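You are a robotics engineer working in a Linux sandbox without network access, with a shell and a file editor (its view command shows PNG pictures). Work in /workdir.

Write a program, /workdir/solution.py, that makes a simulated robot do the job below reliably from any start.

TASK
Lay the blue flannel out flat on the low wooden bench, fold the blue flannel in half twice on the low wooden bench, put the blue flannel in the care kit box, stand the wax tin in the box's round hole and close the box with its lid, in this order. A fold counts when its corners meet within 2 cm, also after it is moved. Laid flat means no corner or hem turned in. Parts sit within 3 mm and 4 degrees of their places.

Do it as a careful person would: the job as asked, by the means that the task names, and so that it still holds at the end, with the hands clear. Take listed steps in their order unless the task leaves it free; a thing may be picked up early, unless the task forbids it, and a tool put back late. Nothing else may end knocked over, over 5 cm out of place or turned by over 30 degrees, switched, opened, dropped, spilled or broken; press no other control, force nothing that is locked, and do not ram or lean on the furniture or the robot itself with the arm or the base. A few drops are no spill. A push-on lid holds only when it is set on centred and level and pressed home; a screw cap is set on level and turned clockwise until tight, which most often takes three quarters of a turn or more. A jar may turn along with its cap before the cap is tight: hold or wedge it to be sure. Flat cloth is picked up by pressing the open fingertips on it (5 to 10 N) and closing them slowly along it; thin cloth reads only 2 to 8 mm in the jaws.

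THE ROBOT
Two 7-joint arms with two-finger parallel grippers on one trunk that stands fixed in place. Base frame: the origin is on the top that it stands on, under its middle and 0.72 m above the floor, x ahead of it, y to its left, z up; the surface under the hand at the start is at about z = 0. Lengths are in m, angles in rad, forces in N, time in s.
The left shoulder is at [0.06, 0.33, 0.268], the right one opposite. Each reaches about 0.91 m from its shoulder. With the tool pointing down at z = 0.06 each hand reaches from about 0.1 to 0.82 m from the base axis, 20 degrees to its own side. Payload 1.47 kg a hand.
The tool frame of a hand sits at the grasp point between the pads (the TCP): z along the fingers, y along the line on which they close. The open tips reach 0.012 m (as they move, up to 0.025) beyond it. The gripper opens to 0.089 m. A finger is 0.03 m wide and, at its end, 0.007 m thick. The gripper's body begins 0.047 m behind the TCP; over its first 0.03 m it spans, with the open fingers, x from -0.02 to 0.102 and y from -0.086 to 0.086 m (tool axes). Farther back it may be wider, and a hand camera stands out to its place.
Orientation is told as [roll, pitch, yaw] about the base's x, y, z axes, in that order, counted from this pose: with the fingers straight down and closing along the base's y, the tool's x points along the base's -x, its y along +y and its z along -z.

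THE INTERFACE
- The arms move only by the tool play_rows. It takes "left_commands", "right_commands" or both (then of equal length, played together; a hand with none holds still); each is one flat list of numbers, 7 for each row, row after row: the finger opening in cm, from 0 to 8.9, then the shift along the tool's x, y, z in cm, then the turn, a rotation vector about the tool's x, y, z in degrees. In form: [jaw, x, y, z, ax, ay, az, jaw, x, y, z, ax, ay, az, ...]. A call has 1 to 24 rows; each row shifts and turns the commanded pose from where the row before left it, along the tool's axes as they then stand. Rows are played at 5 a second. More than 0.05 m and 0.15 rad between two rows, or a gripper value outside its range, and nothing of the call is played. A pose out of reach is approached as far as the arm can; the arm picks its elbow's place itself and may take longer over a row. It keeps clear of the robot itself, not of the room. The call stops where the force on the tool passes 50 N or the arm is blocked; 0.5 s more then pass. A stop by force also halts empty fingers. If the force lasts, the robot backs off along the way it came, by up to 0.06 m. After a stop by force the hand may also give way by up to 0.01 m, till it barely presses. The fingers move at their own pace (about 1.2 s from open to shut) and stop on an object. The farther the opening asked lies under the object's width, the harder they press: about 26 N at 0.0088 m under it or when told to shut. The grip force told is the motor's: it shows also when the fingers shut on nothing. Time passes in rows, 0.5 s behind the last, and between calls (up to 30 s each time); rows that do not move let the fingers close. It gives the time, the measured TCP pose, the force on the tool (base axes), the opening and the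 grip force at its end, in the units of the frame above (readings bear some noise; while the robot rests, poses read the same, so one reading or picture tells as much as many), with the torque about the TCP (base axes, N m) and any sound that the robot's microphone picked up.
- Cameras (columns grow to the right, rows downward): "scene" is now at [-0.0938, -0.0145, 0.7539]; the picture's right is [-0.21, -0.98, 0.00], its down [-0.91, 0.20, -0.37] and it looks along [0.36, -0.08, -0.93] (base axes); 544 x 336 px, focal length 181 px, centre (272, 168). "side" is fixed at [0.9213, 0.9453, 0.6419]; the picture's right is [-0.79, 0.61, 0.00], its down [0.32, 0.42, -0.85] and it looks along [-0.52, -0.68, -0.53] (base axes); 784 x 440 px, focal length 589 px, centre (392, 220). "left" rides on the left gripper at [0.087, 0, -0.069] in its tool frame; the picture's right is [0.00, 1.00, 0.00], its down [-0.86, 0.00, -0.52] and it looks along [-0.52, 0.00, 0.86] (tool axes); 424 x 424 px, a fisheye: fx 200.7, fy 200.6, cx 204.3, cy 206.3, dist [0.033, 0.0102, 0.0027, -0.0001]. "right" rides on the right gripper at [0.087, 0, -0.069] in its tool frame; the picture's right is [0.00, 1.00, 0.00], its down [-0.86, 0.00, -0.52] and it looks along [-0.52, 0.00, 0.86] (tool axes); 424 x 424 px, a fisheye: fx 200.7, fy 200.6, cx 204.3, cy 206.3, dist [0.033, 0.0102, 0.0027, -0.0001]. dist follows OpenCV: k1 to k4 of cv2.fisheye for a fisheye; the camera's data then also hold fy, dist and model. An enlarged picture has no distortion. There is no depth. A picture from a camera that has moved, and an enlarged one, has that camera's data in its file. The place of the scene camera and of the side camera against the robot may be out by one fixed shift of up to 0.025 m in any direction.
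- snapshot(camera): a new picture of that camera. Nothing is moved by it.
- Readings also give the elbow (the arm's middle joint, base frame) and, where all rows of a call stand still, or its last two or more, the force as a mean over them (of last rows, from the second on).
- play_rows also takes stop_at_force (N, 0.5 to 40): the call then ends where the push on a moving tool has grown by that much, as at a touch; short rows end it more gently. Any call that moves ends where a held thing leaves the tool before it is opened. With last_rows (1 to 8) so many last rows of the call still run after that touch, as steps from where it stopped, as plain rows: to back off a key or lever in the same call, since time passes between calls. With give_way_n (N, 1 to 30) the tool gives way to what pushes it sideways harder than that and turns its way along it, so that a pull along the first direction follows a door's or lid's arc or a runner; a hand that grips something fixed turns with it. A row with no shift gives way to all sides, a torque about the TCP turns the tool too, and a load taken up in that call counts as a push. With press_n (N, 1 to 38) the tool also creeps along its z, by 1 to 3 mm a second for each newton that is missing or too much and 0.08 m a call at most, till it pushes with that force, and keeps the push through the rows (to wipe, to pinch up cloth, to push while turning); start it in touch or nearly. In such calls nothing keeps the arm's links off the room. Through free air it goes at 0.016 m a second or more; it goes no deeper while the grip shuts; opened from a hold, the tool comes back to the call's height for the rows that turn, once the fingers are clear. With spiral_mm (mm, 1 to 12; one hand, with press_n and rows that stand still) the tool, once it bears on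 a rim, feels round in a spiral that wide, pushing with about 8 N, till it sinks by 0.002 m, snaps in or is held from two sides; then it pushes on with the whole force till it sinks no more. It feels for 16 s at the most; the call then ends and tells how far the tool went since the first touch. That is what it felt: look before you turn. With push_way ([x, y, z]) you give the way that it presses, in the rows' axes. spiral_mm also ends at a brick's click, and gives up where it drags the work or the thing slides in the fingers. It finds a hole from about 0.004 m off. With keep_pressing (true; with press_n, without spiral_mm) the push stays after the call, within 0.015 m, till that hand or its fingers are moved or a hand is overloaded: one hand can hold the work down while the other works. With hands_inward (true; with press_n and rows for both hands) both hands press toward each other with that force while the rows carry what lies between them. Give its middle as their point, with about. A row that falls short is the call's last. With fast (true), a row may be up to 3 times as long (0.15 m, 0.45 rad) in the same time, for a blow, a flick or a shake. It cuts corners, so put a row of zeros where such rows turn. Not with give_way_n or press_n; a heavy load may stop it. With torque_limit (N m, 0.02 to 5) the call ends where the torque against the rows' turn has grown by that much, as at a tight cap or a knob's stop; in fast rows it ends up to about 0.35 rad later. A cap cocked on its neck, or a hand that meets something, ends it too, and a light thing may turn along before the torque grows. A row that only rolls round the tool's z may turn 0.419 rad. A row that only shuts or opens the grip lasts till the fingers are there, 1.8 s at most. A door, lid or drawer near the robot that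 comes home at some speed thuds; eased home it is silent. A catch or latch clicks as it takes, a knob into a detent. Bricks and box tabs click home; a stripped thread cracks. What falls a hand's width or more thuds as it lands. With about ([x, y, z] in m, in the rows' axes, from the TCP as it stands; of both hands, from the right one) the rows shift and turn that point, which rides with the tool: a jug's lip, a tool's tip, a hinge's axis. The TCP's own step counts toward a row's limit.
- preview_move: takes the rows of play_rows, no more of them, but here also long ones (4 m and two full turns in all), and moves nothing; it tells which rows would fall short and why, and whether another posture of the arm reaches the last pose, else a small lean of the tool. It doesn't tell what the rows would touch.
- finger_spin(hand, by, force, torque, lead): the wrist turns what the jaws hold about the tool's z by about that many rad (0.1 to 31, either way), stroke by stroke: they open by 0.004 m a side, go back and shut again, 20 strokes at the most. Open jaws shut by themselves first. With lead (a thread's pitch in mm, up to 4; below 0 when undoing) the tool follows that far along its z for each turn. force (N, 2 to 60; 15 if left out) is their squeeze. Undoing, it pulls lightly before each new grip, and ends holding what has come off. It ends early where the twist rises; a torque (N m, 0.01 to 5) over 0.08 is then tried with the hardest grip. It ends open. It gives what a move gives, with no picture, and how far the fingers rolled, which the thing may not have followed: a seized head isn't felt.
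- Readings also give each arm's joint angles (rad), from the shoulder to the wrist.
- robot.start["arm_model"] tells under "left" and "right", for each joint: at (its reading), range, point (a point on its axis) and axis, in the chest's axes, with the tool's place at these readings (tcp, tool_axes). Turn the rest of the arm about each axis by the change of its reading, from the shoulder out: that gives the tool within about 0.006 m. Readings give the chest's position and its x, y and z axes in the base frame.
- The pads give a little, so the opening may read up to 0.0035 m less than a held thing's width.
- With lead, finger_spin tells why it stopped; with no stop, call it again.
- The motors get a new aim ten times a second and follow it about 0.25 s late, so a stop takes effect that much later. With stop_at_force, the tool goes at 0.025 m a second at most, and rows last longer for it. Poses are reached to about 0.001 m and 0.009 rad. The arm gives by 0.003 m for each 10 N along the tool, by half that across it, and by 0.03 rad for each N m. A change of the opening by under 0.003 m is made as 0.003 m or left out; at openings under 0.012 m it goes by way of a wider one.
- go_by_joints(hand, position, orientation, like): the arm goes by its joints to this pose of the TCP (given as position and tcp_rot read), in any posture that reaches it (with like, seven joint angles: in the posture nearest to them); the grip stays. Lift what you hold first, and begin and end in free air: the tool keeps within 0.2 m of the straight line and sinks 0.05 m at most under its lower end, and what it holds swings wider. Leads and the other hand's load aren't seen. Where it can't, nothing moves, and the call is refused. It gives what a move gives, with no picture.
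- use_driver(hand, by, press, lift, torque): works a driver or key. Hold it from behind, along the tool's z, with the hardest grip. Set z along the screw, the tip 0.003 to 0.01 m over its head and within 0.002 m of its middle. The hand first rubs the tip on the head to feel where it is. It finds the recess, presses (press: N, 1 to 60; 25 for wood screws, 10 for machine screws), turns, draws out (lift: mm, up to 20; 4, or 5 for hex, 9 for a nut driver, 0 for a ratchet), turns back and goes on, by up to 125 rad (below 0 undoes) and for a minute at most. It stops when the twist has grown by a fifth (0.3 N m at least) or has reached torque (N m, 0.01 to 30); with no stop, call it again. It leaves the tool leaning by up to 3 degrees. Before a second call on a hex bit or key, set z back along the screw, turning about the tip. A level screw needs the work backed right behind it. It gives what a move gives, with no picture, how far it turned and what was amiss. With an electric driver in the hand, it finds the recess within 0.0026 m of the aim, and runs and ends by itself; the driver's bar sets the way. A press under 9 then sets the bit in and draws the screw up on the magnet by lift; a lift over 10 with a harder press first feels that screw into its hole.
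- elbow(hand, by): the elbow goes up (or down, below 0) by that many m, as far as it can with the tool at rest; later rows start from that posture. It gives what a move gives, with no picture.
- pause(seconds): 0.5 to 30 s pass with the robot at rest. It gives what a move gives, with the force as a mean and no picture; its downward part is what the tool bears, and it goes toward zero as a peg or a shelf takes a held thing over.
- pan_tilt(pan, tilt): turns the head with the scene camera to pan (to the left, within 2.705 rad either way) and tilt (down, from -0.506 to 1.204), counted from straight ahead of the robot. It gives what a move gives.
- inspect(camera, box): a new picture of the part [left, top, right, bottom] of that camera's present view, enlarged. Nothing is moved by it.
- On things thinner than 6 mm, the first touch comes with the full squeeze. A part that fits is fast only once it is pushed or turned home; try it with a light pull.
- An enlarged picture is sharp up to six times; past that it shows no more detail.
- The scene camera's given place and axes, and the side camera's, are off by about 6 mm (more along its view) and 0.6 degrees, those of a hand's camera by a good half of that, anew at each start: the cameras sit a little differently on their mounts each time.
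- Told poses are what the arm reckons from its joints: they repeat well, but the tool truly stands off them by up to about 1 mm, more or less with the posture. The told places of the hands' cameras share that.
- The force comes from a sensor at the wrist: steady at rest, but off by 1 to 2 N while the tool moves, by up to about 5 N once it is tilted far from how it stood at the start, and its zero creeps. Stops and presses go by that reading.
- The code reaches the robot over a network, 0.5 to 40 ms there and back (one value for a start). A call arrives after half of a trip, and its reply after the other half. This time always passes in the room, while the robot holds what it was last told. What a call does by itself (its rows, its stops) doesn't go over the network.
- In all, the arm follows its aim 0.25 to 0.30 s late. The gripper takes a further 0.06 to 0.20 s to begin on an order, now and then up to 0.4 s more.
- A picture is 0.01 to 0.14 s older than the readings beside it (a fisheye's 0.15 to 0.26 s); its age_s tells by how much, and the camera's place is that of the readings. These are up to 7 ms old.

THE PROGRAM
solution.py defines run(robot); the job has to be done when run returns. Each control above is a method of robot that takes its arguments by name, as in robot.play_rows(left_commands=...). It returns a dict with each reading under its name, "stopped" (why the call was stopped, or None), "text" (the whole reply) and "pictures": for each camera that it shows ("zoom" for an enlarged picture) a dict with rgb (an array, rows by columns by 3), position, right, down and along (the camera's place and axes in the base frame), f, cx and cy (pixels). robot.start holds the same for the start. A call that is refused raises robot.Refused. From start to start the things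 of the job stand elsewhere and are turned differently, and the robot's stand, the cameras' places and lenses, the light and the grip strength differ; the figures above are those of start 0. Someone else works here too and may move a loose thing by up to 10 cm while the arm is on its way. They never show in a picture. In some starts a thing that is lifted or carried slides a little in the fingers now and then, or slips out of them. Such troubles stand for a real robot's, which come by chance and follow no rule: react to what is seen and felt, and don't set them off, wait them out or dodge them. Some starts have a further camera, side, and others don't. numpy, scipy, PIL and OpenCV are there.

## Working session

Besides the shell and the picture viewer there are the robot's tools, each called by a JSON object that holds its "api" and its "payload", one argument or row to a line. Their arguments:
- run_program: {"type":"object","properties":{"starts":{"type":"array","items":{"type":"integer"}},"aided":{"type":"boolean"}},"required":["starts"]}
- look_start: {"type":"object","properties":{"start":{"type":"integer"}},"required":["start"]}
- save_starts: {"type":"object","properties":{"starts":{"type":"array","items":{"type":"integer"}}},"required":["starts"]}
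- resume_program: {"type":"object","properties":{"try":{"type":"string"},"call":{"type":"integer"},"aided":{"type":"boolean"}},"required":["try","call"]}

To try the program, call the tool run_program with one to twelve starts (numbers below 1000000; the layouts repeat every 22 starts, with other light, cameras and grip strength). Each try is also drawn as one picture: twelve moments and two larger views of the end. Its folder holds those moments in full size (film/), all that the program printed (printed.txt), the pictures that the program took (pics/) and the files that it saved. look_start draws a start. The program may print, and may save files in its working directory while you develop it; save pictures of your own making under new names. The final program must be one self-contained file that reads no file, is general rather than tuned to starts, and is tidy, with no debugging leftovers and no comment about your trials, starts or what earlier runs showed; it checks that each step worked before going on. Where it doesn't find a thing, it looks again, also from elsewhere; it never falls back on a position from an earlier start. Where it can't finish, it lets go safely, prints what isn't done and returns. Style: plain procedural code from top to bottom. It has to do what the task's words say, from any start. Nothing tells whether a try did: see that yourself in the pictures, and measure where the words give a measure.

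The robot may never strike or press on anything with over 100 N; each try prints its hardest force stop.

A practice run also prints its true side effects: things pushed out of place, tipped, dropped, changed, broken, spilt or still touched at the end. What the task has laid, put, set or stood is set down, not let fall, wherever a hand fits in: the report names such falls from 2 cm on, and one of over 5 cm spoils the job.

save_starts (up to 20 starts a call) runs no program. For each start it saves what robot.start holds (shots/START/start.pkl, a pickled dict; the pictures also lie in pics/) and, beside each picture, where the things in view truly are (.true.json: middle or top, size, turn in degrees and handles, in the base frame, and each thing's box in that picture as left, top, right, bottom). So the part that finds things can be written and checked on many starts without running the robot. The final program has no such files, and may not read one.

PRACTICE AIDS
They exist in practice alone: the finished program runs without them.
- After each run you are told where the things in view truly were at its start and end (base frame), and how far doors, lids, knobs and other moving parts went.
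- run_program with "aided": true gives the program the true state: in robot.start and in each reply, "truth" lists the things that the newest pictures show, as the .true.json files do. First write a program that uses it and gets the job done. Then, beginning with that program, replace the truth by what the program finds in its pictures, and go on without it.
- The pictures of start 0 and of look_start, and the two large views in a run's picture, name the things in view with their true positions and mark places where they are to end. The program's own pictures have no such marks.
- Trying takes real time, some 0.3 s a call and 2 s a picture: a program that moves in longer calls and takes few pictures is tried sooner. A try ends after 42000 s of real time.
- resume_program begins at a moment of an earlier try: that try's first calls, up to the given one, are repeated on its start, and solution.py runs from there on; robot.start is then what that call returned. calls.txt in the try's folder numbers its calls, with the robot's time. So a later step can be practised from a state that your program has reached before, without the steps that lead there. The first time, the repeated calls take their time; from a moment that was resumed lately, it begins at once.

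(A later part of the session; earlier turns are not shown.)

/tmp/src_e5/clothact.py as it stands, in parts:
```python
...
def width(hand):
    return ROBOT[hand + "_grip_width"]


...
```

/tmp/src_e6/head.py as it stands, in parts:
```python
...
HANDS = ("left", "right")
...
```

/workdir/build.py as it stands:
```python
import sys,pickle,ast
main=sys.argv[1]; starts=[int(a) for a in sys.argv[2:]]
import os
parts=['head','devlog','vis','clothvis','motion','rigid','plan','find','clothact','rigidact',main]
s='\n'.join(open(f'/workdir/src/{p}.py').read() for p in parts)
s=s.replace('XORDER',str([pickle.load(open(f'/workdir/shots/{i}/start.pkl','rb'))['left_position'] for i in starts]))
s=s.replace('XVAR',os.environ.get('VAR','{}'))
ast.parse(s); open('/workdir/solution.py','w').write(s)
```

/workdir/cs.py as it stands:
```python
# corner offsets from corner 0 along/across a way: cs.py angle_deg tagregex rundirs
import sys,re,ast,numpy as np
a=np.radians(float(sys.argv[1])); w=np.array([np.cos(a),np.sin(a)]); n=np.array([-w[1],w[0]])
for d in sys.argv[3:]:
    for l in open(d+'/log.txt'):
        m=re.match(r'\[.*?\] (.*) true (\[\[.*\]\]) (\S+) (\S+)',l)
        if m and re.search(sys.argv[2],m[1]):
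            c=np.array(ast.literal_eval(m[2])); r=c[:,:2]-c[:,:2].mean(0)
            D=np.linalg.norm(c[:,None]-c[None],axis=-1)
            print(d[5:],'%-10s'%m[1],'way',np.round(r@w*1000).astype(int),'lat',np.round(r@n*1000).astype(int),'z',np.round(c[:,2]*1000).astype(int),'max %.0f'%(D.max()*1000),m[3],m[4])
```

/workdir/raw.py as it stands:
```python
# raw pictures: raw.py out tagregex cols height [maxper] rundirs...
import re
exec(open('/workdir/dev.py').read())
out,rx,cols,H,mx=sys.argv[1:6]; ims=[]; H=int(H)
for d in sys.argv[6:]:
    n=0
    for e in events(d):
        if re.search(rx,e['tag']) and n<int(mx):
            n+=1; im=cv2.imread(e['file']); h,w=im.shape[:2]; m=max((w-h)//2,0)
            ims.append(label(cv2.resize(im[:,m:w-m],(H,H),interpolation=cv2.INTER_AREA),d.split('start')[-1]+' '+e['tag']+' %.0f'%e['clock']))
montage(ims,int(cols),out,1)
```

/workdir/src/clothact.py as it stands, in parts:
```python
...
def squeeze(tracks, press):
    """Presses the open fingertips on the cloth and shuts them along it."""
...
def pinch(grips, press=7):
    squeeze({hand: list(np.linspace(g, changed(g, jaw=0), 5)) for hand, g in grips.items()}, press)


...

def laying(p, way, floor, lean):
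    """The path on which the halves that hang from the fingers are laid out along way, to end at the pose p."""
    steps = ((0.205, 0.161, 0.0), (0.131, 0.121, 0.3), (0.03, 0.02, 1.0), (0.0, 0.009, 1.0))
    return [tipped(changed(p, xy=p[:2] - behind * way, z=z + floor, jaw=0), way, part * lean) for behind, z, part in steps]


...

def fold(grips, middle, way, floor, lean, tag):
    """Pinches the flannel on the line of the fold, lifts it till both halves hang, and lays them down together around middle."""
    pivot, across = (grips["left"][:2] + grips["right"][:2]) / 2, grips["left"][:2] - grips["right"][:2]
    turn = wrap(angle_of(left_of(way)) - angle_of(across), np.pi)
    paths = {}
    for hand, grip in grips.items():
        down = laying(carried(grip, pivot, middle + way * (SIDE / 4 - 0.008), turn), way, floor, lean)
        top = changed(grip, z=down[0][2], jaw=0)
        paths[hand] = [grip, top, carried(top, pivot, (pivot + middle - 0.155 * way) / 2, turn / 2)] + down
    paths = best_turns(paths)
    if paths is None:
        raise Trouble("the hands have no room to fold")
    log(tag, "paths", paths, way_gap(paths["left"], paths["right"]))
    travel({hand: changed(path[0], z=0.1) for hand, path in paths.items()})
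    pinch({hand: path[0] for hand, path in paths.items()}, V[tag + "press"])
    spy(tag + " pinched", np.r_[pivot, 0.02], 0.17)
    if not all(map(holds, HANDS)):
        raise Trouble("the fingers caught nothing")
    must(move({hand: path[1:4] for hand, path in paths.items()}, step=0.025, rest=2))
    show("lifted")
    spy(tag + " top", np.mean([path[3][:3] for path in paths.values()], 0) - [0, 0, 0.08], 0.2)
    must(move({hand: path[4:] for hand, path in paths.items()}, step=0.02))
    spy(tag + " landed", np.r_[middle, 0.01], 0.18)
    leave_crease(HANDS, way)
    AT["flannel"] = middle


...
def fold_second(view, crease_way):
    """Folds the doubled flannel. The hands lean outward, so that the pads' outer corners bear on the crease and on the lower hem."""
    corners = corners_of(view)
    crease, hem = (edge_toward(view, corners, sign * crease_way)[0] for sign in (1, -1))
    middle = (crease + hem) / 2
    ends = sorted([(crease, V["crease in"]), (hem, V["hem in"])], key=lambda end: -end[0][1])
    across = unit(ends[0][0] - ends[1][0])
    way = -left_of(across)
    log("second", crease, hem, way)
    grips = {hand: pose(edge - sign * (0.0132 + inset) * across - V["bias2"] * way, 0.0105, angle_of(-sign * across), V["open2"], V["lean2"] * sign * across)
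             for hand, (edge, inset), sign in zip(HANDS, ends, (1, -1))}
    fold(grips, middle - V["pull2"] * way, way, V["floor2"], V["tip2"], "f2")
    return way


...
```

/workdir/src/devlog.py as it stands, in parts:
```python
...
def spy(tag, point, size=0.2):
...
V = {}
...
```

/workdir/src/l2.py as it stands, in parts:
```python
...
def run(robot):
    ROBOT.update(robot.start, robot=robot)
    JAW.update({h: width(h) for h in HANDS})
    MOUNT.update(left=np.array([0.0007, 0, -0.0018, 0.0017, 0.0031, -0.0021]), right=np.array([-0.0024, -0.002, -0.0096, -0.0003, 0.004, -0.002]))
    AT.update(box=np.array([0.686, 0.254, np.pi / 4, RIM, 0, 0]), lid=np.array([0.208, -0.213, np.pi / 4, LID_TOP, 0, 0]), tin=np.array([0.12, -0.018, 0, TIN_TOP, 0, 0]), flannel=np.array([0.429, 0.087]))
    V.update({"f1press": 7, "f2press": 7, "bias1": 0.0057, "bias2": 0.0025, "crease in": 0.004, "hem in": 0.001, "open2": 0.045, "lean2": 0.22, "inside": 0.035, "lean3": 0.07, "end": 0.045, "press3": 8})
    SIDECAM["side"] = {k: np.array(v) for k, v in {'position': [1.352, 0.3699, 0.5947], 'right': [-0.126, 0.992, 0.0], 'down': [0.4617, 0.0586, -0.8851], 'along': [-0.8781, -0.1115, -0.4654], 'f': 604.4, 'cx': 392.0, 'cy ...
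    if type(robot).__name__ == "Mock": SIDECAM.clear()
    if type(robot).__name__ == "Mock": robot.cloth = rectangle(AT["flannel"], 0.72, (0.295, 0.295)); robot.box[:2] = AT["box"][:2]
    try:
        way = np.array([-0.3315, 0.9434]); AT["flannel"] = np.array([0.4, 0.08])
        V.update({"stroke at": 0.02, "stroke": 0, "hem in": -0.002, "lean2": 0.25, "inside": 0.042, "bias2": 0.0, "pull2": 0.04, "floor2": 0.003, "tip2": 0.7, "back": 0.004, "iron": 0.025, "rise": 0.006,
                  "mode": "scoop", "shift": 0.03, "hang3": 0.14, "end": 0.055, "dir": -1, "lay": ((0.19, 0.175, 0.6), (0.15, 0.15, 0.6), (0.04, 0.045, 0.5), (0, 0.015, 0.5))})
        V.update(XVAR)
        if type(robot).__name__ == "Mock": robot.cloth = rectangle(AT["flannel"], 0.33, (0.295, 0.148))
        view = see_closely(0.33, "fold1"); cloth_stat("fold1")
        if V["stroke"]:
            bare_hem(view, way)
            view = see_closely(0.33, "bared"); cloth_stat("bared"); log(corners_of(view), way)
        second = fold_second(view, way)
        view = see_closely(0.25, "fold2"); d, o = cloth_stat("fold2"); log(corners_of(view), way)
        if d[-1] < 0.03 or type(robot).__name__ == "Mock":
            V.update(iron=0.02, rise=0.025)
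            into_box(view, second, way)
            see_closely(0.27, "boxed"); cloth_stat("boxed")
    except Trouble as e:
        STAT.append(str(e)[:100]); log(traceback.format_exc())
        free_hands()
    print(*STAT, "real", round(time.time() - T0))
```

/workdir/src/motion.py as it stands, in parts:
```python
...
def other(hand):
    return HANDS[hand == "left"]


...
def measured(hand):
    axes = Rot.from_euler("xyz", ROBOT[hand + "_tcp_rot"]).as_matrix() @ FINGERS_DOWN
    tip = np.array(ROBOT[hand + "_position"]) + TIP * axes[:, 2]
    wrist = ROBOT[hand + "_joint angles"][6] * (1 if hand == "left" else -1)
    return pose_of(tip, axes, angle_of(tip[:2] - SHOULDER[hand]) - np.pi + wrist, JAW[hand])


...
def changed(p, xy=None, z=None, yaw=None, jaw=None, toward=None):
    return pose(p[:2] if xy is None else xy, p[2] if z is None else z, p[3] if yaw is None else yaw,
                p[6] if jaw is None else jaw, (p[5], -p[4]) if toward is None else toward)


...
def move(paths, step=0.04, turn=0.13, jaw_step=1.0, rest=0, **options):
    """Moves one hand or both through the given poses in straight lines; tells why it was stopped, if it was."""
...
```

```bash
cd /workdir && sed -n 60,120p src/e5.py; for r in runs/007* runs/008*; do echo == $r; grep -B4 -E "f2 pinched" $r/log.txt | grep -E "\] pinched" | sed -E 's/.*pinched (left|right).* w ([0-9.]+) ([0-9.]+).*/\1 \2 \3/' | tr '\n' ' '; grep -E "fold2 true|fold2 " $r/log.txt | head -1 | cut -c1-200; head -1 $r/printed.txt | cut -c1-150; done
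```

```text
    STAT.append("%s%s o%.2f z%.0f\n" % (tag, (d * 1000).round().astype(int), t["lies_open"], t["top_z"] * 1000))
    return pic, view, c, d

def run(robot):
    ROBOT.update(robot.start, robot=robot)
    k = int(np.argmin(np.linalg.norm(np.array(ORDER) - robot.start["left_position"], axis=1)))
    V.update(pull=(0.24, 0.265)[k % 2], splay=0.78, rows=(4, 2)[k // 2 % 2], unpinch=(0, 3)[k // 6], first=[(0.03, 0.014), (0.04, 0.018), (0.05, 0.022)],
             second=[[(0.04, 0.016), (0.035, 0.02), (0.05, 0.018)][k % 3], (0.05, 0.024), (0.06, 0.03)], lean=(0, 0.4)[k // 3 % 2], two=[(0, 0.05), (-0.02, 0.05), (0, 0.07)][k % 3],
             carry=["crease", "crease_in", "corner", "hem"][k % 4])
    log(k, V); print(k, V["pull"], V["rows"], V["unpinch"], V["second"][0], V["lean"], V["two"], V["carry"])
    try:
        inside = np.array(truth("care kit box inside")["top"][:2])
        lid = truth("maple box lid")
        things = [rectangle(inside + [-.0248, .0248], np.pi / 4, (.212, .282)), rectangle(lid["centre"], np.radians(lid["yaw"]), (.212, .282)), rectangle(truth("red wax tin")["centre"], 0, (.052, .052))]
        straighten(0.2)
        pics = survey(np.array(truth("blue flannel")["centre"][:2]))
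        pic, used = pics[2], []
        for attempt in range(3):
            tips, first, plan = true_tips(pic, things, used)
            used = [tips[h]["k"] for h in HANDS]
            try:
                centre = spread(tips, first, plan)
            except Trouble as e:
                STAT.append(str(e)[:60])
                move({h: changed(measured(h), z=0.08) for h in HANDS})
                let_go(HANDS, 0.05)
                spy("lost", np.r_[plan[1], 0.03], 0.25)
                centre = np.array(truth("blue flannel")["centre"][:2])
            pic, view, c, d = look(centre, 0.39, "flat")
            if d[0] > 0.25 and truth("blue flannel")["lies_open"] > 0.85:
                break
        else:
            raise Trouble("not flat")
        oc = np.array(truth("blue flannel")["own_corners"])[:, :2]
        smooth(c, [np.linalg.norm(c - oc[j], axis=1).argmin() for j in used], (3, 5)[k % 2], 0.025)
        pic, view, c, d = look(centre, 0.39, "smooth")
        mids = (c + np.roll(c, -1, 0)) / 2
        j = max(range(4), key=lambda j: pair_room(mids[j], mids[j - 2]))
        along = unit(mids[j] - mids[j - 2])
        way = left_of(along)
        at = fold({"left": mids[j] - 0.012 * along, "right": mids[j - 2] + 0.012 * along}, way, 0.045, V["lean"], 0.05, "f1")
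        pic, view, c, d = look(at, 0.37, "fold1")
        mids = (c + np.roll(c, -1, 0)) / 2
        j = max(range(4), key=lambda j: (mids[j] - mids[j - 2]) @ way)
        across = unit(mids[j] - mids[j - 2])
        way2 = -left_of(across)
        points = {"left": c.mean(0) + V["two"][0] * across}
        at = fold(points, way2, V["two"][1], V["lean"], 0.05, "f2")
        pic, view, c, d = look(at, 0.25, "fold2")
        mids = (c + np.roll(c, -1, 0)) / 2
        mid = c.mean(0)
        final = heading(-np.pi / 4)
        if V["carry"] == "corner":
            free = np.array(truth("blue flannel")["own_corners"])[:, :2].mean(0)
            point = c[np.linalg.norm(c - free, axis=1).argmin()]
            n, depth, held, final = unit(mid - point), 0.21, 0.028, heading(np.pi)
            grip = pose(point + n * held, 0.009, angle_of(n), 0.065)
        else:
            point = mids[((mids - mid) @ way2 * (-1 if V["carry"] == "hem" else 1)).argmax()]
            n, depth = unit(mid - point), 0.148
            outer = 0.004 if V["carry"] == "crease_in" else -0.006
== runs/007_start0
[ 191.6  1815] fold2 corners [[0.3182, -0.0094], [0.4347, -0.0957], [0.5259, 0.0255], [0.4061, 0.1109]] sides [0.149  0.1449 0.1517 0.1471] area 0.02293 True true [[0.39, -0.06, 0.001], [0.436, -0.095
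0 0.24 4 0 (0.04, 0.016) 0 (0, 0.05) crease
== runs/007_start1
[ 109.5   850] fold2 corners [[0.267, 0.195], [0.3729, 0.0779], [0.478, 0.1734], [0.3762, 0.2931]] sides [0.1468 0.1578 0.142  0.1572] area 0.023589 True true [[0.374, 0.08, 0.001], [0.377, 0.111, 0.0
1 0.265 4 0 (0.035, 0.02) 0 (-0.02, 0.05) crease_in
== runs/007_start10
[ 171.4  1592] fold2 corners [[0.2603, 0.1285], [0.3599, 0.0147], [0.4796, 0.1157], [0.3787, 0.2247]] sides [0.1526 0.1513 0.1567 0.1485] area 0.024034 True true [[0.367, 0.018, 0.005], [0.389, 0.049,
8 0.24 4 3 (0.05, 0.018) 0 (0, 0.07) crease
== runs/007_start11
9 0.265 4 3 (0.04, 0.016) 0.4 (0, 0.05) crease_in
== runs/007_start12
[ 130.3  1055] fold2 corners [[0.274, 0.0981], [0.3872, 0.0029], [0.481, 0.1374], [0.3608, 0.2203]] sides [0.1499 0.1479 0.164  0.146 ] area 0.023207 True true [[0.391, 0.011, 0.006], [0.4, 0.031, 0.0
10 0.24 2 3 (0.035, 0.02) 0.4 (-0.02, 0.05) corner
== runs/007_start13
[ 124.7  1016] fold2 corners [[0.2338, 0.1451], [0.319, 0.0209], [0.4393, 0.1183], [0.3476, 0.237]] sides [0.1463 0.1506 0.1548 0.1501] area 0.022736 True true [[0.324, 0.029, 0.011], [0.356, 0.062, 0
11 0.265 2 3 (0.05, 0.018) 0.4 (0, 0.07) hem
== runs/007_start2
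[ 117.5   997] fold2 corners [[0.2369, 0.1034], [0.3633, 0.0312], [0.4441, 0.1496], [0.326, 0.2298]] sides [0.1546 0.1456 0.1433 0.1427] area 0.023101999999999998 True true [[0.363, 0.03, 0.002], [0.3
2 0.24 2 0 (0.05, 0.018) 0 (0, 0.07) corner
== runs/007_start3
3 0.265 2 0 (0.04, 0.016) 0.4 (0, 0.05) hem
== runs/007_start4
[ 140.6  1249] fold2 corners [[0.2306, 0.1544], [0.3393, 0.0515], [0.4243, 0.1584], [0.3192, 0.2647]] sides [0.1414 0.1497 0.1366 0.1495] area 0.022727 True true [[0.338, 0.052, 0.001], [0.353, 0.104,
4 0.24 4 0 (0.035, 0.02) 0.4 (-0.02, 0.05) crease
== runs/007_start5
5 0.265 4 0 (0.05, 0.018) 0.4 (0, 0.07) crease_in
== runs/007_start7
6 0.24 2 3 (0.04, 0.016) 0 (0, 0.05) corner
== runs/007_start8
7 0.265 2 3 (0.035, 0.02) 0 (-0.02, 0.05) hem
== runs/008_start0
10 0.006 1.5 True 1 0.136 0.05 0.05 3 0
== runs/008_start14
[ 289.1  2468] fold2 true [[0.516, 0.129, 0.001], [0.515, 0.164, 0.003], [0.452, 0.196, 0.001], [0.45, 0.139, 0.001]] 0.28 0.031
2 -0.004 1.5 True 0 0.136 0.05 0.05 3 0
== runs/008_start15
3 0.0 1.5 False 1 0.136 0.06 0.05 3 1
== runs/008_start16
4 0.006 0.7 True 1 0.136 0.05 0.05 0 0
== runs/008_start17
5 -0.004 0.7 False 1 0.136 0.06 0.05 0 1
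== runs/008_start18
[ 251.9  2331] fold2 true [[0.468, 0.086, 0.003], [0.471, 0.109, 0.001], [0.464, 0.136, 0.013], [0.466, 0.133, 0.004]] 0.27 0.039
6 0.0 1.5 True 0 0.136 0.05 0.05 3 0
== runs/008_start19
7 0.006 1.5 False 0 0.136 0.06 0.05 3 1
== runs/008_start20
8 -0.004 0.7 True 0 0.136 0.05 0.05 0 0
== runs/008_start21
9 0.0 0.7 False 1 0.136 0.06 0.05 0 1
== runs/008_start6
0 0.0 0.7 True 0 0.136 0.05 0.05 0 0
== runs/008_start7
[ 166.3  1527] fold2 true [[0.442, 0.148, 0.001], [0.444, 0.133, 0.008], [0.421, 0.272, 0.004], [0.349, 0.186, 0.001]] 0.31 0.04
11 -0.004 1.5 False 1 0.136 0.06 0.05 3 1
== runs/008_start9
1 0.006 0.7 False 0 0.136 0.06 0.05 0 1
```

```bash
cd /workdir && for r in runs/007* runs/008*; do if grep -q "fold2" $r/log.txt; then echo == $r $(head -1 $r/printed.txt | cut -c1-150); grep -A2 -E "^ ?\[?[^ ]*.*(fold1\[|fold2\[)" $r/printed.txt | grep -oE "(fold1|fold2)\[[^]]*\] o[0-9.]+ z[0-9]+| [lr][0-9.]+(/r[0-9.]+)? " | tr '\n' ' '; echo; fi; done; python3 raw.py /tmp/a.png "f2 top|f2 pinched" 6 260 2 runs/007* runs/008*
```

```text
== runs/007_start0 0 0.24 4 0 (0.04, 0.016) 0 (0, 0.05) crease
fold1[ 61  65 294 296 300 304] o0.51 z12 fold2[54 58 66 66 82 90] o0.25 z17 
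== runs/007_start1 1 0.265 4 0 (0.035, 0.02) 0 (-0.02, 0.05) crease_in
fold1[ 58  62 290 294 296 311] o0.51 z15 fold2[31 35 46 60 64 87] o0.25 z27 
== runs/007_start10 8 0.24 4 3 (0.05, 0.018) 0 (0, 0.07) crease
fold1[ 31  34 296 297 298 299] o0.51 z10 fold2[33 38 45 57 60 60] o0.26 z24 
== runs/007_start12 10 0.24 2 3 (0.035, 0.02) 0.4 (-0.02, 0.05) corner
fold1[ 31  31 287 291 298 304] o0.51 z11 fold2[22 26 27 29 33 40] o0.25 z21 
== runs/007_start13 11 0.265 2 3 (0.05, 0.018) 0.4 (0, 0.07) hem
fold1[ 55  60 292 294 299 308] o0.51 z10 fold2[28 38 43 47 57 70] o0.24 z29 
== runs/007_start2 2 0.24 2 0 (0.05, 0.018) 0 (0, 0.07) corner
fold1[ 30  67 291 292 294 301] o0.48 z17 fold2[18 23 37 37 52 68] o0.25 z24 
== runs/007_start4 4 0.24 4 0 (0.035, 0.02) 0.4 (-0.02, 0.05) crease
fold1[ 56  60 291 294 298 306] o0.51 z11 fold2[54 56 62 62 63 99] o0.25 z35 
== runs/008_start14 2 -0.004 1.5 True 0 0.136 0.05 0.05 3 0
 l2.7/r2.7  fold1[  7   9 289 293 297 301] o0.51 z13  l3.0  fold2[35 57 67 70 71 93] o0.28 z31  l4.2  
== runs/008_start18 6 0.0 1.5 True 0 0.136 0.05 0.05 3 0
 l2.8/r2.8  fold1[  5   8 291 295 298 302] o0.51 z13  l3.1  fold2[10 23 25 30 47 51] o0.27 z39  l3.1  
== runs/008_start7 11 -0.004 1.5 False 1 0.136 0.06 0.05 3 1
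 l3.3/r2.6  fold1[  8   9 290 296 298 305] o0.50 z13  l11.6  fold2[ 17 100 109 112 126 141] o0.31 z40  l3.3  
```

View /tmp/a.png

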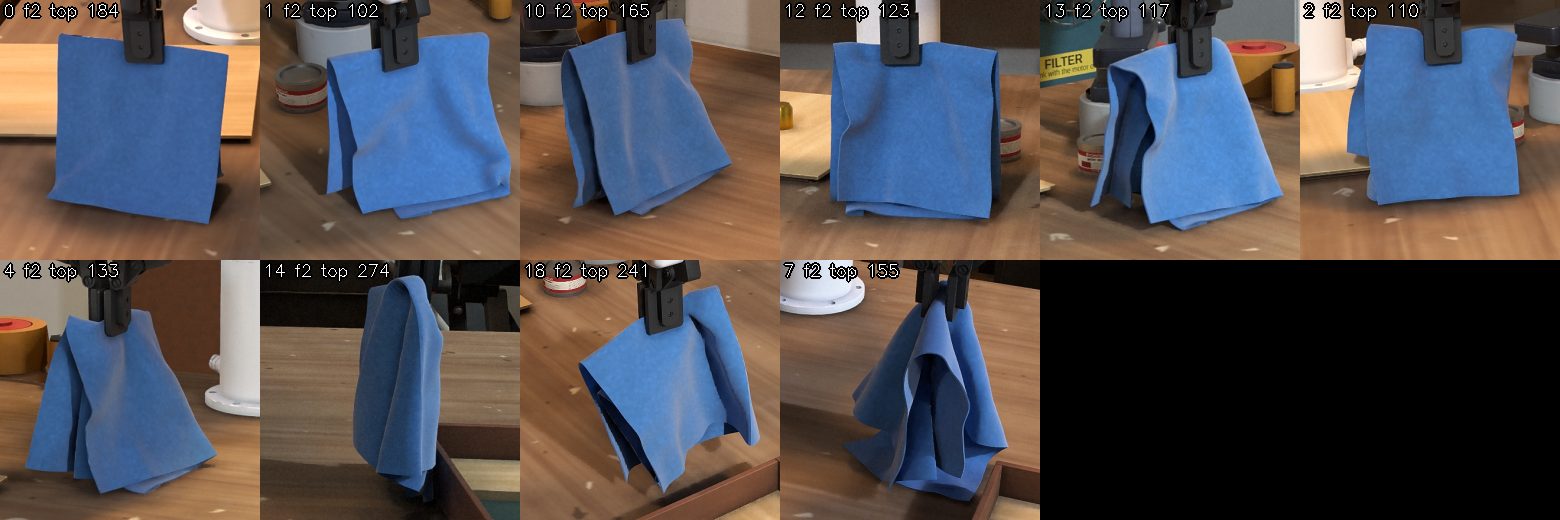

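```bash
cd /workdir && for r in runs/007_start{0,1,10,12,13,2,4}; do echo == $r; cat $r/printed.txt | tr '\n' ' ' | cut -c1-420; echo; grep -E "f2 " $r/log.txt | cut -c1-220 | head -4; done
```

```text
== runs/007_start0
0 0.24 4 0 (0.04, 0.016) 0 (0, 0.05) crease pair23 l0:1.9 r0:2.6 span268 flat[214 260 288 289 341 395] o0.89 z28  pair21 r2:2.9 l0:2.6 span244 flat[277 284 285 296 397 410] o0.91 z19  smooth[287 291 296 297 411 417] o0.97 z15  f1[2.9, 2.9] fold1[ 61  65 294 296 300 304] o0.51 z12  f2[8.3] fold2[54 58 66 66 82 90] o0.25 z17  carry 7.0 boxed[28 39 39 40 66 68] o0.23 z41  real 2247 

[ 183.8  1663] f2 top true [[0.352, -0.092, 0.001], [0.374, -0.149, 0.005], [0.429, -0.103, 0.006], [0.379, -0.058, 0.001]] 0.143 0.12
[ 186.6  1736] f2 landed true [[0.387, -0.06, 0.001], [0.432, -0.096, 0.001], [0.476, -0.047, 0.001], [0.417, -0.016, 0.001]] 0.039 0.23
[ 190.2  1806] f2 free true [[0.39, -0.06, 0.001], [0.436, -0.095, 0.001], [0.479, -0.045, 0.002], [0.42, -0.015, 0.001]] 0.017 0.25
== runs/007_start1
1 0.265 4 0 (0.035, 0.02) 0 (-0.02, 0.05) crease_in pair23 l0:2.6 r0:1.6 span268 stopped in row 17 (right hand): the held thing left the tool flat[274 275 293 298 384 421] o0.91 z24  smooth[284 290 291 298 401 422] o0.97 z11  f1[3.2, 2.9] fold1[ 58  62 290 294 296 311] o0.51 z15  f2[10.9] fold2[31 35 46 60 64 87] o0.25 z27  carry 12.5 boxed[27 32 34 50 60 71] o0.24 z43  real 1150 

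[ 102.3   770] f2 top true [[0.318, 0.047, 0.011], [0.335, 0.081, 0.001], [0.328, 0.141, 0.001], [0.304, 0.102, 0.007]] 0.144 0.12
[ 105.3   814] f2 landed true [[0.374, 0.081, 0.002], [0.377, 0.111, 0.001], [0.347, 0.163, 0.001], [0.337, 0.131, 0.011]] 0.028 0.23
[ 108.1   844] f2 free true [[0.374, 0.08, 0.001], [0.377, 0.111, 0.001], [0.347, 0.163, 0.001], [0.336, 0.131, 0.01]] 0.027 0.25
== runs/007_start10
8 0.24 4 3 (0.05, 0.018) 0 (0, 0.07) crease pair23 l0:2.7 r0:2.7 span252 flat[233 275 280 285 372 386] o0.82 z32  pair10 r0:2.4 l0:2.7 span260 flat[288 289 289 291 406 411] o0.97 z9  smooth[290 296 296 297 415 419] o1.00 z9  f1[2.7, 2.7] fold1[ 31  34 296 297 298 299] o0.51 z10  f2[3.2] fold2[33 38 45 57 60 60] o0.26 z24  carry 4.8 boxed[21 44 45 52 57 63] o0.25 z40  real 2182 

[ 164.7  1513] f2 top true [[0.333, -0.008, 0.002], [0.359, 0.026, 0.003], [0.347, 0.057, 0.001], [0.299, 0.012, 0.001]] 0.145 0.12
[ 167.4  1559] f2 landed true [[0.367, 0.019, 0.007], [0.389, 0.049, 0.001], [0.373, 0.078, 0.001], [0.329, 0.043, 0.001]] 0.037 0.23
[ 170.1  1586] f2 free true [[0.367, 0.018, 0.005], [0.389, 0.049, 0.001], [0.373, 0.078, 0.001], [0.329, 0.042, 0.001]] 0.024 0.26
== runs/007_start12
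10 0.24 2 3 (0.035, 0.02) 0.4 (-0.02, 0.05) corner pair23 l0:2.3 r0:2.0 span276 flat[283 288 290 292 397 418] o0.96 z10  smooth[285 293 296 297 405 422] o0.98 z8  f1[2.9, 2.9] fold1[ 31  31 287 291 298 304] o0.51 z11  f2[4.9] fold2[22 26 27 29 33 40] o0.25 z21  carry 6.8 boxed[17 19 26 30 45 54] o0.19 z43  real 1306 

[ 123.1   977] f2 top true [[0.357, -0.027, 0.001], [0.38, 0.018, 0.016], [0.36, 0.026, 0.001], [0.335, -0.005, 0.001]] 0.145 0.1
[ 125.8  1021] f2 landed true [[0.391, 0.011, 0.008], [0.4, 0.032, 0.003], [0.382, 0.05, 0.001], [0.368, 0.028, 0.008]] 0.026 0.24
[ 128.9  1048] f2 free true [[0.391, 0.011, 0.006], [0.4, 0.031, 0.003], [0.382, 0.05, 0.001], [0.367, 0.028, 0.007]] 0.021 0.25
== runs/007_start13
11 0.265 2 3 (0.05, 0.018) 0.4 (0, 0.07) hem pair23 l0:1.2 r0:2.9 span284 flat[276 284 288 293 396 410] o0.96 z16  smooth[287 292 295 298 407 422] o0.99 z7  f1[2.9, 2.9] fold1[ 55  60 292 294 299 308] o0.51 z10  f2[4.0] fold2[28 38 43 47 57 70] o0.24 z29  carry 7.5 boxed[ 35  55 194 216 228 245] o0.28 z66  real 1248 

[ 117.1   935] f2 top true [[0.269, -0.01, 0.01], [0.32, 0.044, 0.01], [0.291, 0.088, 0.001], [0.267, 0.023, 0.007]] 0.146 0.13
[ 119.9   977] f2 landed true [[0.324, 0.031, 0.011], [0.356, 0.063, 0.001], [0.311, 0.097, 0.001], [0.319, 0.054, 0.001]] 0.037 0.23
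[ 123.3  1011] f2 free true [[0.324, 0.029, 0.011], [0.356, 0.062, 0.001], [0.311, 0.097, 0.001], [0.319, 0.055, 0.001]] 0.029 0.24
== runs/007_start2
2 0.24 2 0 (0.05, 0.018) 0 (0, 0.07) corner pair23 l0:2.4 r0:2.8 span244 flat[265 274 289 294 382 410] o0.89 z24  smooth[267 291 293 297 398 413] o0.93 z16  f1[2.8, 2.8] fold1[ 30  67 291 292 294 301] o0.48 z17  f2[3.8] fold2[18 23 37 37 52 68] o0.25 z24  carry 3.8 boxed[ 20  59  75 211 248 258] o0.24 z61  real 1306 

[ 110.4   906] f2 top true [[0.307, -0.035, 0.032], [0.34, 0.029, 0.005], [0.317, -0.004, 0.005], [0.278, 0.026, 0.001]] 0.15 0.1
[ 113.2   956] f2 landed true [[0.365, 0.033, 0.001], [0.351, 0.043, 0.001], [0.334, 0.049, 0.015], [0.302, 0.057, 0.001]] 0.048 0.22
[ 116.2   991] f2 free true [[0.363, 0.03, 0.002], [0.351, 0.043, 0.001], [0.334, 0.048, 0.015], [0.301, 0.057, 0.001]] 0.024 0.25
== runs/007_start4
4 0.24 4 0 (0.035, 0.02) 0.4 (-0.02, 0.05) crease pair23 l0:2.3 r1:2.9 span260 flat[281 290 292 293 403 414] o0.97 z13  smooth[289 294 295 296 410 420] o1.00 z7  f1[2.9, 2.9] fold1[ 56  60 291 294 298 306] o0.51 z11  f2[4.3] fold2[54 56 62 62 63 99] o0.25 z35  carry 6.7 boxed[15 16 25 36 48 54] o0.23 z37  real 1668 

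[ 133.0  1164] f2 top true [[0.252, -0.001, 0.022], [0.295, 0.05, 0.005], [0.28, 0.111, 0.001], [0.263, 0.068, 0.007]] 0.148 0.12
[ 135.8  1212] f2 landed true [[0.337, 0.053, 0.001], [0.353, 0.104, 0.001], [0.32, 0.148, 0.001], [0.292, 0.093, 0.009]] 0.04 0.23
[ 139.1  1244] f2 free true [[0.338, 0.052, 0.001], [0.353, 0.104, 0.001], [0.32, 0.149, 0.001], [0.292, 0.093, 0.006]] 0.035 0.25
```

```bash
cd /workdir && python3 raw.py /tmp/a.png "f2 top" 3 520 1 runs/007_start{0,12,2} runs/008_start18 runs/011_start18 runs/010_start18
```

```text
(no output)
```

View /tmp/a.png

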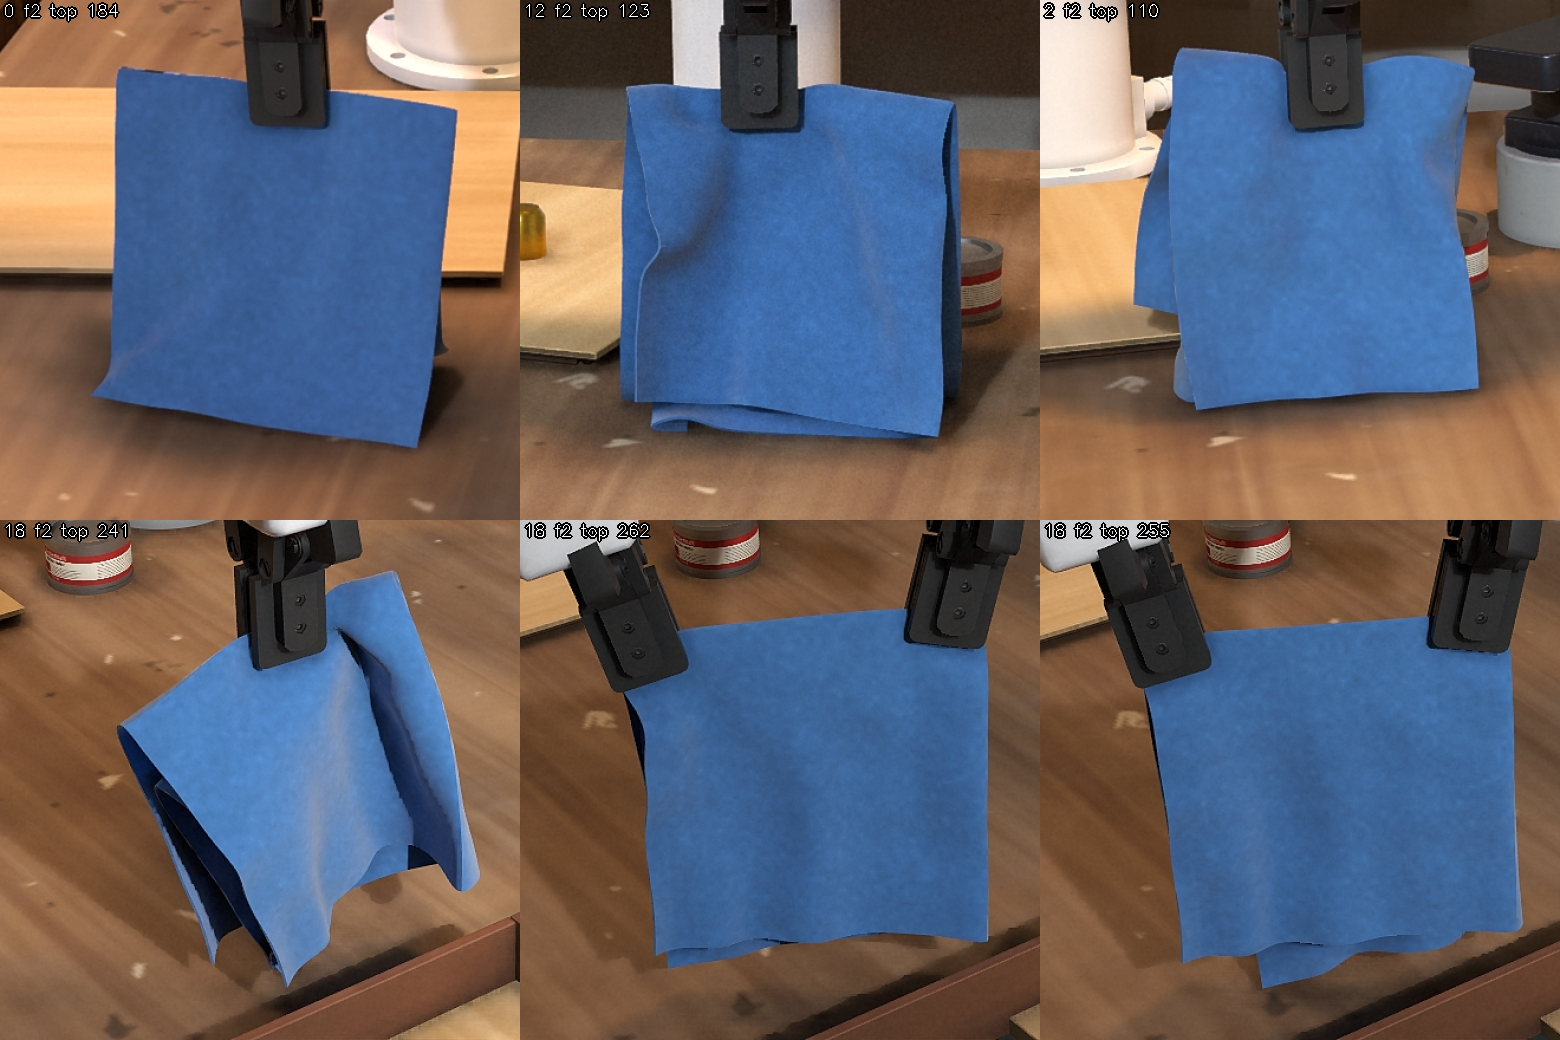

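```bash
cd /workdir && python3 - <<'E'
import re
s=open('src/clothact.py').read()
s=s.replace('''def laying(p, way, floor, lean):''','''def laying(p, way, floor, lean, hang):''')
s=s.replace('''steps = ((0.205, 0.161, 0.0), (0.131, 0.121, 0.3), (0.03, 0.02, 1.0), (0.0, 0.009, 1.0))''','''steps = ((hang + 0.07, hang + 0.026, 0.0), (hang - 0.004, hang - 0.014, 0.3), (0.03, 0.02, 1.0), (0.0, 0.009, 1.0))''')
s=s.replace('''def fold(grips, middle, way, floor, lean, tag):''','''def fold(grips, middle, way, floor, lean, tag, hem_hand=None):''')
s=s.replace('''turn), way, floor, lean)
        top''','''turn), way, floor, lean, 0.158 - grip[6] / 2)
        top''')
s=s.replace('''    pinch({hand: path[0] for hand, path in paths.items()}, V[tag + "press"])
    spy(tag + " pinched"''','''    if hem_hand and V["seq"]:
        pinch({other(hem_hand): paths[other(hem_hand)][0]}, V[tag + "press"])
        spy(tag + " first", np.r_[pivot, 0.02], 0.17)
        pinch({hem_hand: paths[hem_hand][0]}, V[tag + "press"])
    else:
        pinch({hand: path[0] for hand, path in paths.items()}, V[tag + "press"])
    for opening in V["again"] if hem_hand else ():
        if width(hem_hand) > 0.0033:
            break
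        spy(tag + " thin", np.r_[pivot, 0.02], 0.17)
        move({hem_hand: [changed(measured(hem_hand), z=0.012), changed(paths[hem_hand][0], z=0.02, jaw=opening)]}, rest=2)
        pinch({hem_hand: changed(paths[hem_hand][0], jaw=opening)}, V[tag + "press"])
    spy(tag + " pinched"''')
s=s.replace('''V["floor2"], V["tip2"], "f2")''','''V["floor2"], V["tip2"], "f2", HANDS[ends[1][0] is hem])''')
s=s.replace('''    squeeze({hand: list(np.linspace(g, changed(g, jaw=0), 5)) for hand, g in grips.items()}, press)''','''    squeeze({hand: list(np.linspace(g, changed(g, jaw=0), V.get("rows", 5))) for hand, g in grips.items()}, press)''')
open('src/clothact.py','w').write(s)
s=open('src/l2.py').read()
s=s.replace('''        V.update(XVAR)''','''        V.update({"seq": 1, "again": (0.06, 0.075), "hem in": 0.004, "open2": 0.048})
        V.update(XVAR)''')
open('src/l2.py','w').write(s)
E
cat > lab.sh <<'E'
#!/bin/bash
# montage of the newest run
N=$(ls -d runs/* | tail -${2:-1}); python3 raw.py /tmp/a.png "${1:-bared zoom|fold2 zoom|boxed zoom|f2|scoop|box$}" ${3:-5} ${4:-320} 20 $N; python3 cs.py 19 "fold2|f2 " $N; python3 cs.py 135 boxed $N; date
E
chmod +x lab.sh; VAR='{}' python3 build.py l2 && python3 mock.py 18 | tail -3
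```

```text
 l2.5 boxed[150 150 150 150 212 212] o0.99 z10
 real 1
18 clock 63
```

{"api": "resume_program", "payload": {
  "try": "010_start18",
  "call": 133,
  "aided": true
}}

```text
start 18: the program ran to its end; ended at 301 s after 43 calls; force stops 0; side effects: none; picture: runs/020_start18/film.png
truly, at the start (base frame, m): blue flannel middle [0.408, 0.036, 0.02], its own corners [[0.391, -0.051, 0.009], [0.468, 0.023, 0.003], [0.429, 0.147, 0.001], [0.32, -0.008, 0.003]], 30% lying open; low wooden bench top [0.297, 0.17, 0.0], turned 45.0 degrees; care kit box inside top [0.711, 0.23, 0.005], turned 45.0 degrees; red wax tin middle [0.12, -0.018, 0.016], turned 53.0 degrees; maple box lid middle [0.208, -0.213, 0.018], turned -135.0 degrees
truly, at the end (base frame, m): blue flannel middle [0.731, 0.184, 0.022], its own corners [[0.808, 0.231, 0.008], [0.809, 0.23, 0.006], [0.702, 0.04, 0.001], [0.828, 0.101, -0.009]], 39% lying open; low wooden bench top [0.297, 0.17, 0.0], turned 45.0 degrees; care kit box inside top [0.711, 0.23, 0.005], turned 45.0 degrees; red wax tin middle [0.12, -0.018, 0.016], turned 53.0 degrees; maple box lid middle [0.208, -0.213, 0.018], turned -135.0 degrees; care kit box middle [0.686, 0.254, 0.022], turned 45.0 degrees
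fold1[  5   9 292 296 298 302] o0.52 z14
 l3.7 r4.7 fold2[ 2  5  5 25 28 29] o0.27 z28
 l9.9 boxed[  2 131 133 140 218 219] o0.39 z55
 real 741
```

```bash
cd /workdir && ./lab.sh
```

```text
020_start18 f2 first   way [-149  144  150 -145] lat [ 0 -2  1  1] z [2 6 3 1] max 299 0.018 0.49
020_start18 f2 pinched way [-127  119  134 -126] lat [ 1 -3  0  3] z [2 6 1 1] max 261 0.019 0.46
020_start18 f2 top     way [-12  15   0  -4] lat [ 1 -5  1  3] z [27 41 22 23] max 31 0.174 0.07
020_start18 f2 landed  way [-5 20 -7 -8] lat [-1 -6  3  3] z [4 1 1 3] max 29 0.029 0.26
020_start18 fold2      way [-5 19 -7 -8] lat [ 0 -7  3  4] z [4 1 1 3] max 29 0.27 0.028
020_start18 boxed      way [ 42  40 -18 -64] lat [-72 -72 138   6] z [ 8  6  1 -9] max 219 0.39 0.055
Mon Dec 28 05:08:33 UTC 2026
```

View /tmp/a.png

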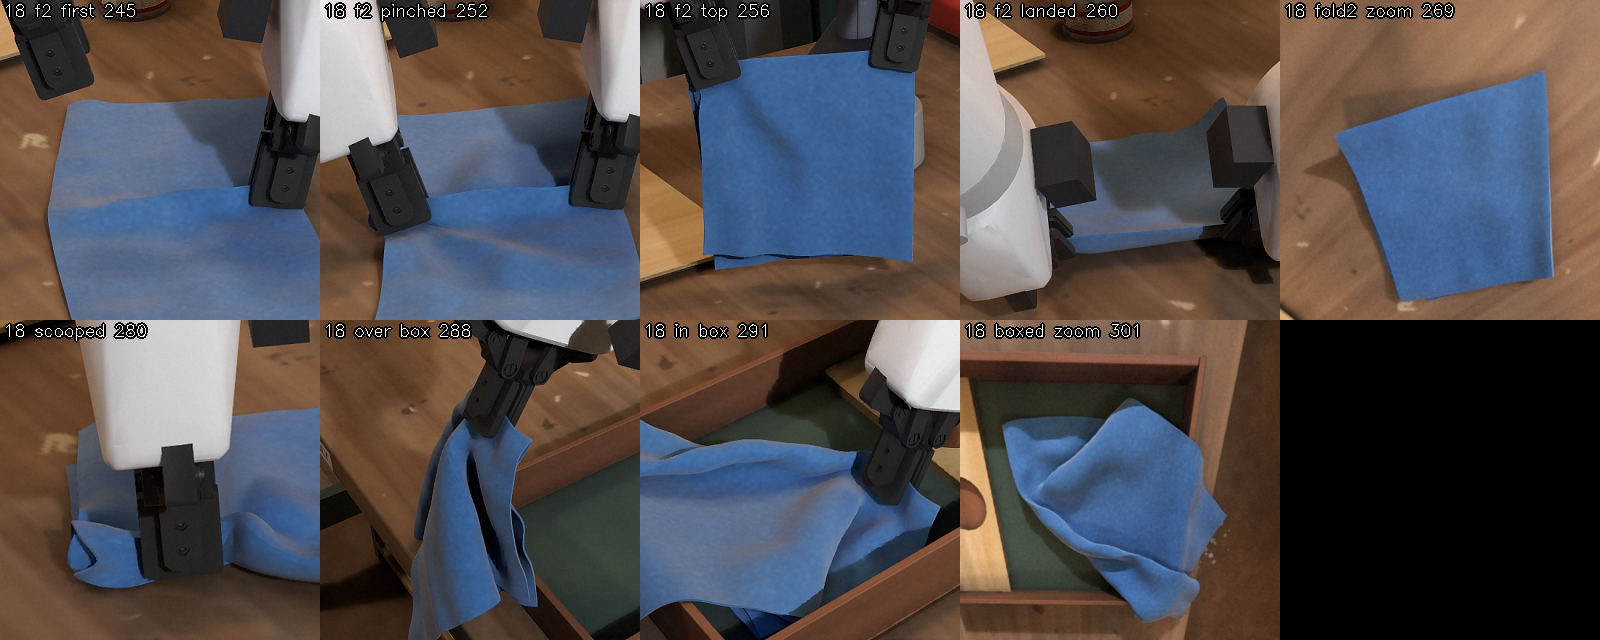

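```bash
cd /workdir && python3 raw.py /tmp/a.png "f2 pinched|f2 landed|fold2 zoom|scoop|box$" 3 400 20 runs/020_start18 full; cat raw.py; grep -E "scooped|over box|in box|fold2 true|pinched" runs/020_start18/log.txt | cut -c1-220; ls runs/020_start18/pics
```

```text
# raw pictures: raw.py out tagregex cols height [maxper] rundirs...
import re
exec(open('/workdir/dev.py').read())
out,rx,cols,H,mx=sys.argv[1:6]; ims=[]; H=int(H)
for d in sys.argv[6:]:
    n=0
    for e in events(d):
        if re.search(rx,e['tag']) and n<int(mx):
            n+=1; im=cv2.imread(e['file']); h,w=im.shape[:2]; m=max((w-h)//2,0)
            ims.append(label(cv2.resize(im[:,m:w-m],(H,H),interpolation=cv2.INTER_AREA),d.split('start')[-1]+' '+e['tag']+' %.0f'%e['clock']))
montage(ims,int(cols),out,1)
[ 244.9    87] pinched left [ 0.3798  0.1377  0.0044 -1.2344 -0.2397 -0.0962  0.    ] F [-0.2, -0.6, 6.0] w 0.0037 28.1 q [0.051, 0.065, 0.513, 2.735, 0.712, 0.183, 1.777]
[ 252.3   187] pinched right [ 0.4175  0.034   0.0065 -4.3772  0.2422  0.0678  0.    ] F [-0.2, -1.1, 8.6] w 0.0047 17.4 q [0.525, 0.405, 0.209, 2.194, 0.33, 0.464, 1.66]
[ 252.3   188] f2 pinched true [[0.299, -0.029, 0.002], [0.533, 0.047, 0.006], [0.546, 0.055, 0.001], [0.3, -0.027, 0.001]] 0.019 0.46
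[ 268.9   451] fold2 true [[0.316, -0.024, 0.004], [0.341, -0.022, 0.001], [0.313, -0.021, 0.001], [0.312, -0.021, 0.003]] 0.27 0.028
[ 280.3   549] pinched left [ 0.412   0.0524  0.0027 -4.3703 -0.0252  0.0558  0.    ] F [1.9, -0.2, 7.0] w 0.0099 25.1 q [0.611, 0.309, 0.037, 2.297, 0.079, 0.567, -0.649]
[ 280.3   550] scooped true [[0.316, -0.021, 0.004], [0.34, -0.02, 0.001], [0.312, -0.018, 0.001], [0.311, -0.018, 0.003]] 0.027 0.23
[ 287.6   643] over box left [ 0.8257  0.1543  0.1974 -2.361  -0.4192 -0.4152  0.    ] F [-0.1, -0.4, -1.1] w 0.0028 5.1 q [0.237, 0.805, -0.169, 1.094, 0.634, 0.85, 0.6]
[ 287.6   644] over box true [[0.845, 0.179, 0.074], [0.844, 0.184, 0.07], [0.659, 0.065, 0.001], [0.796, 0.061, -0.041]] 0.214 0.19
[ 291.3   692] in box true [[0.808, 0.231, 0.008], [0.808, 0.23, 0.006], [0.702, 0.04, 0.001], [0.828, 0.101, -0.01]] 0.056 0.39
163_zoom.json
163_zoom.png
165_left.json
165_left.png
166_zoom.json
166_zoom.png
173_zoom.json
173_zoom.png
177_zoom.json
177_zoom.png
179_zoom.json
179_zoom.png
182_zoom.json
182_zoom.png
188_left.json
188_left.png
189_zoom.json
189_zoom.png
195_zoom.json
195_zoom.png
198_zoom.json
198_zoom.png
201_zoom.json
201_zoom.png
206_left.json
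206_left.png
209_left.json
209_left.png
210_zoom.json
210_zoom.pngTraceback (most recent call last):
  File "/workdir/raw.py", line 7, in <module>
    for e in events(d):
             ~~~~~~^^^
  File "<string>", line 20, in events
IndexError: list index out of range
```

```bash
cd /workdir && sed -i 's/m=max((w-h)\/\/2,0)/m=0 if os.environ.get("FULL") else max((w-h)\/\/2,0)/; s/(H,H),interp/(H*(w-2*m)\/\/h,H),interp/; s/^import re/import re, os/' raw.py; FULL=1 python3 raw.py /tmp/a.png "f2 pinched|f2 landed|scoop|over box$" 2 440 20 runs/020_start18
```

```text
(no output)
```

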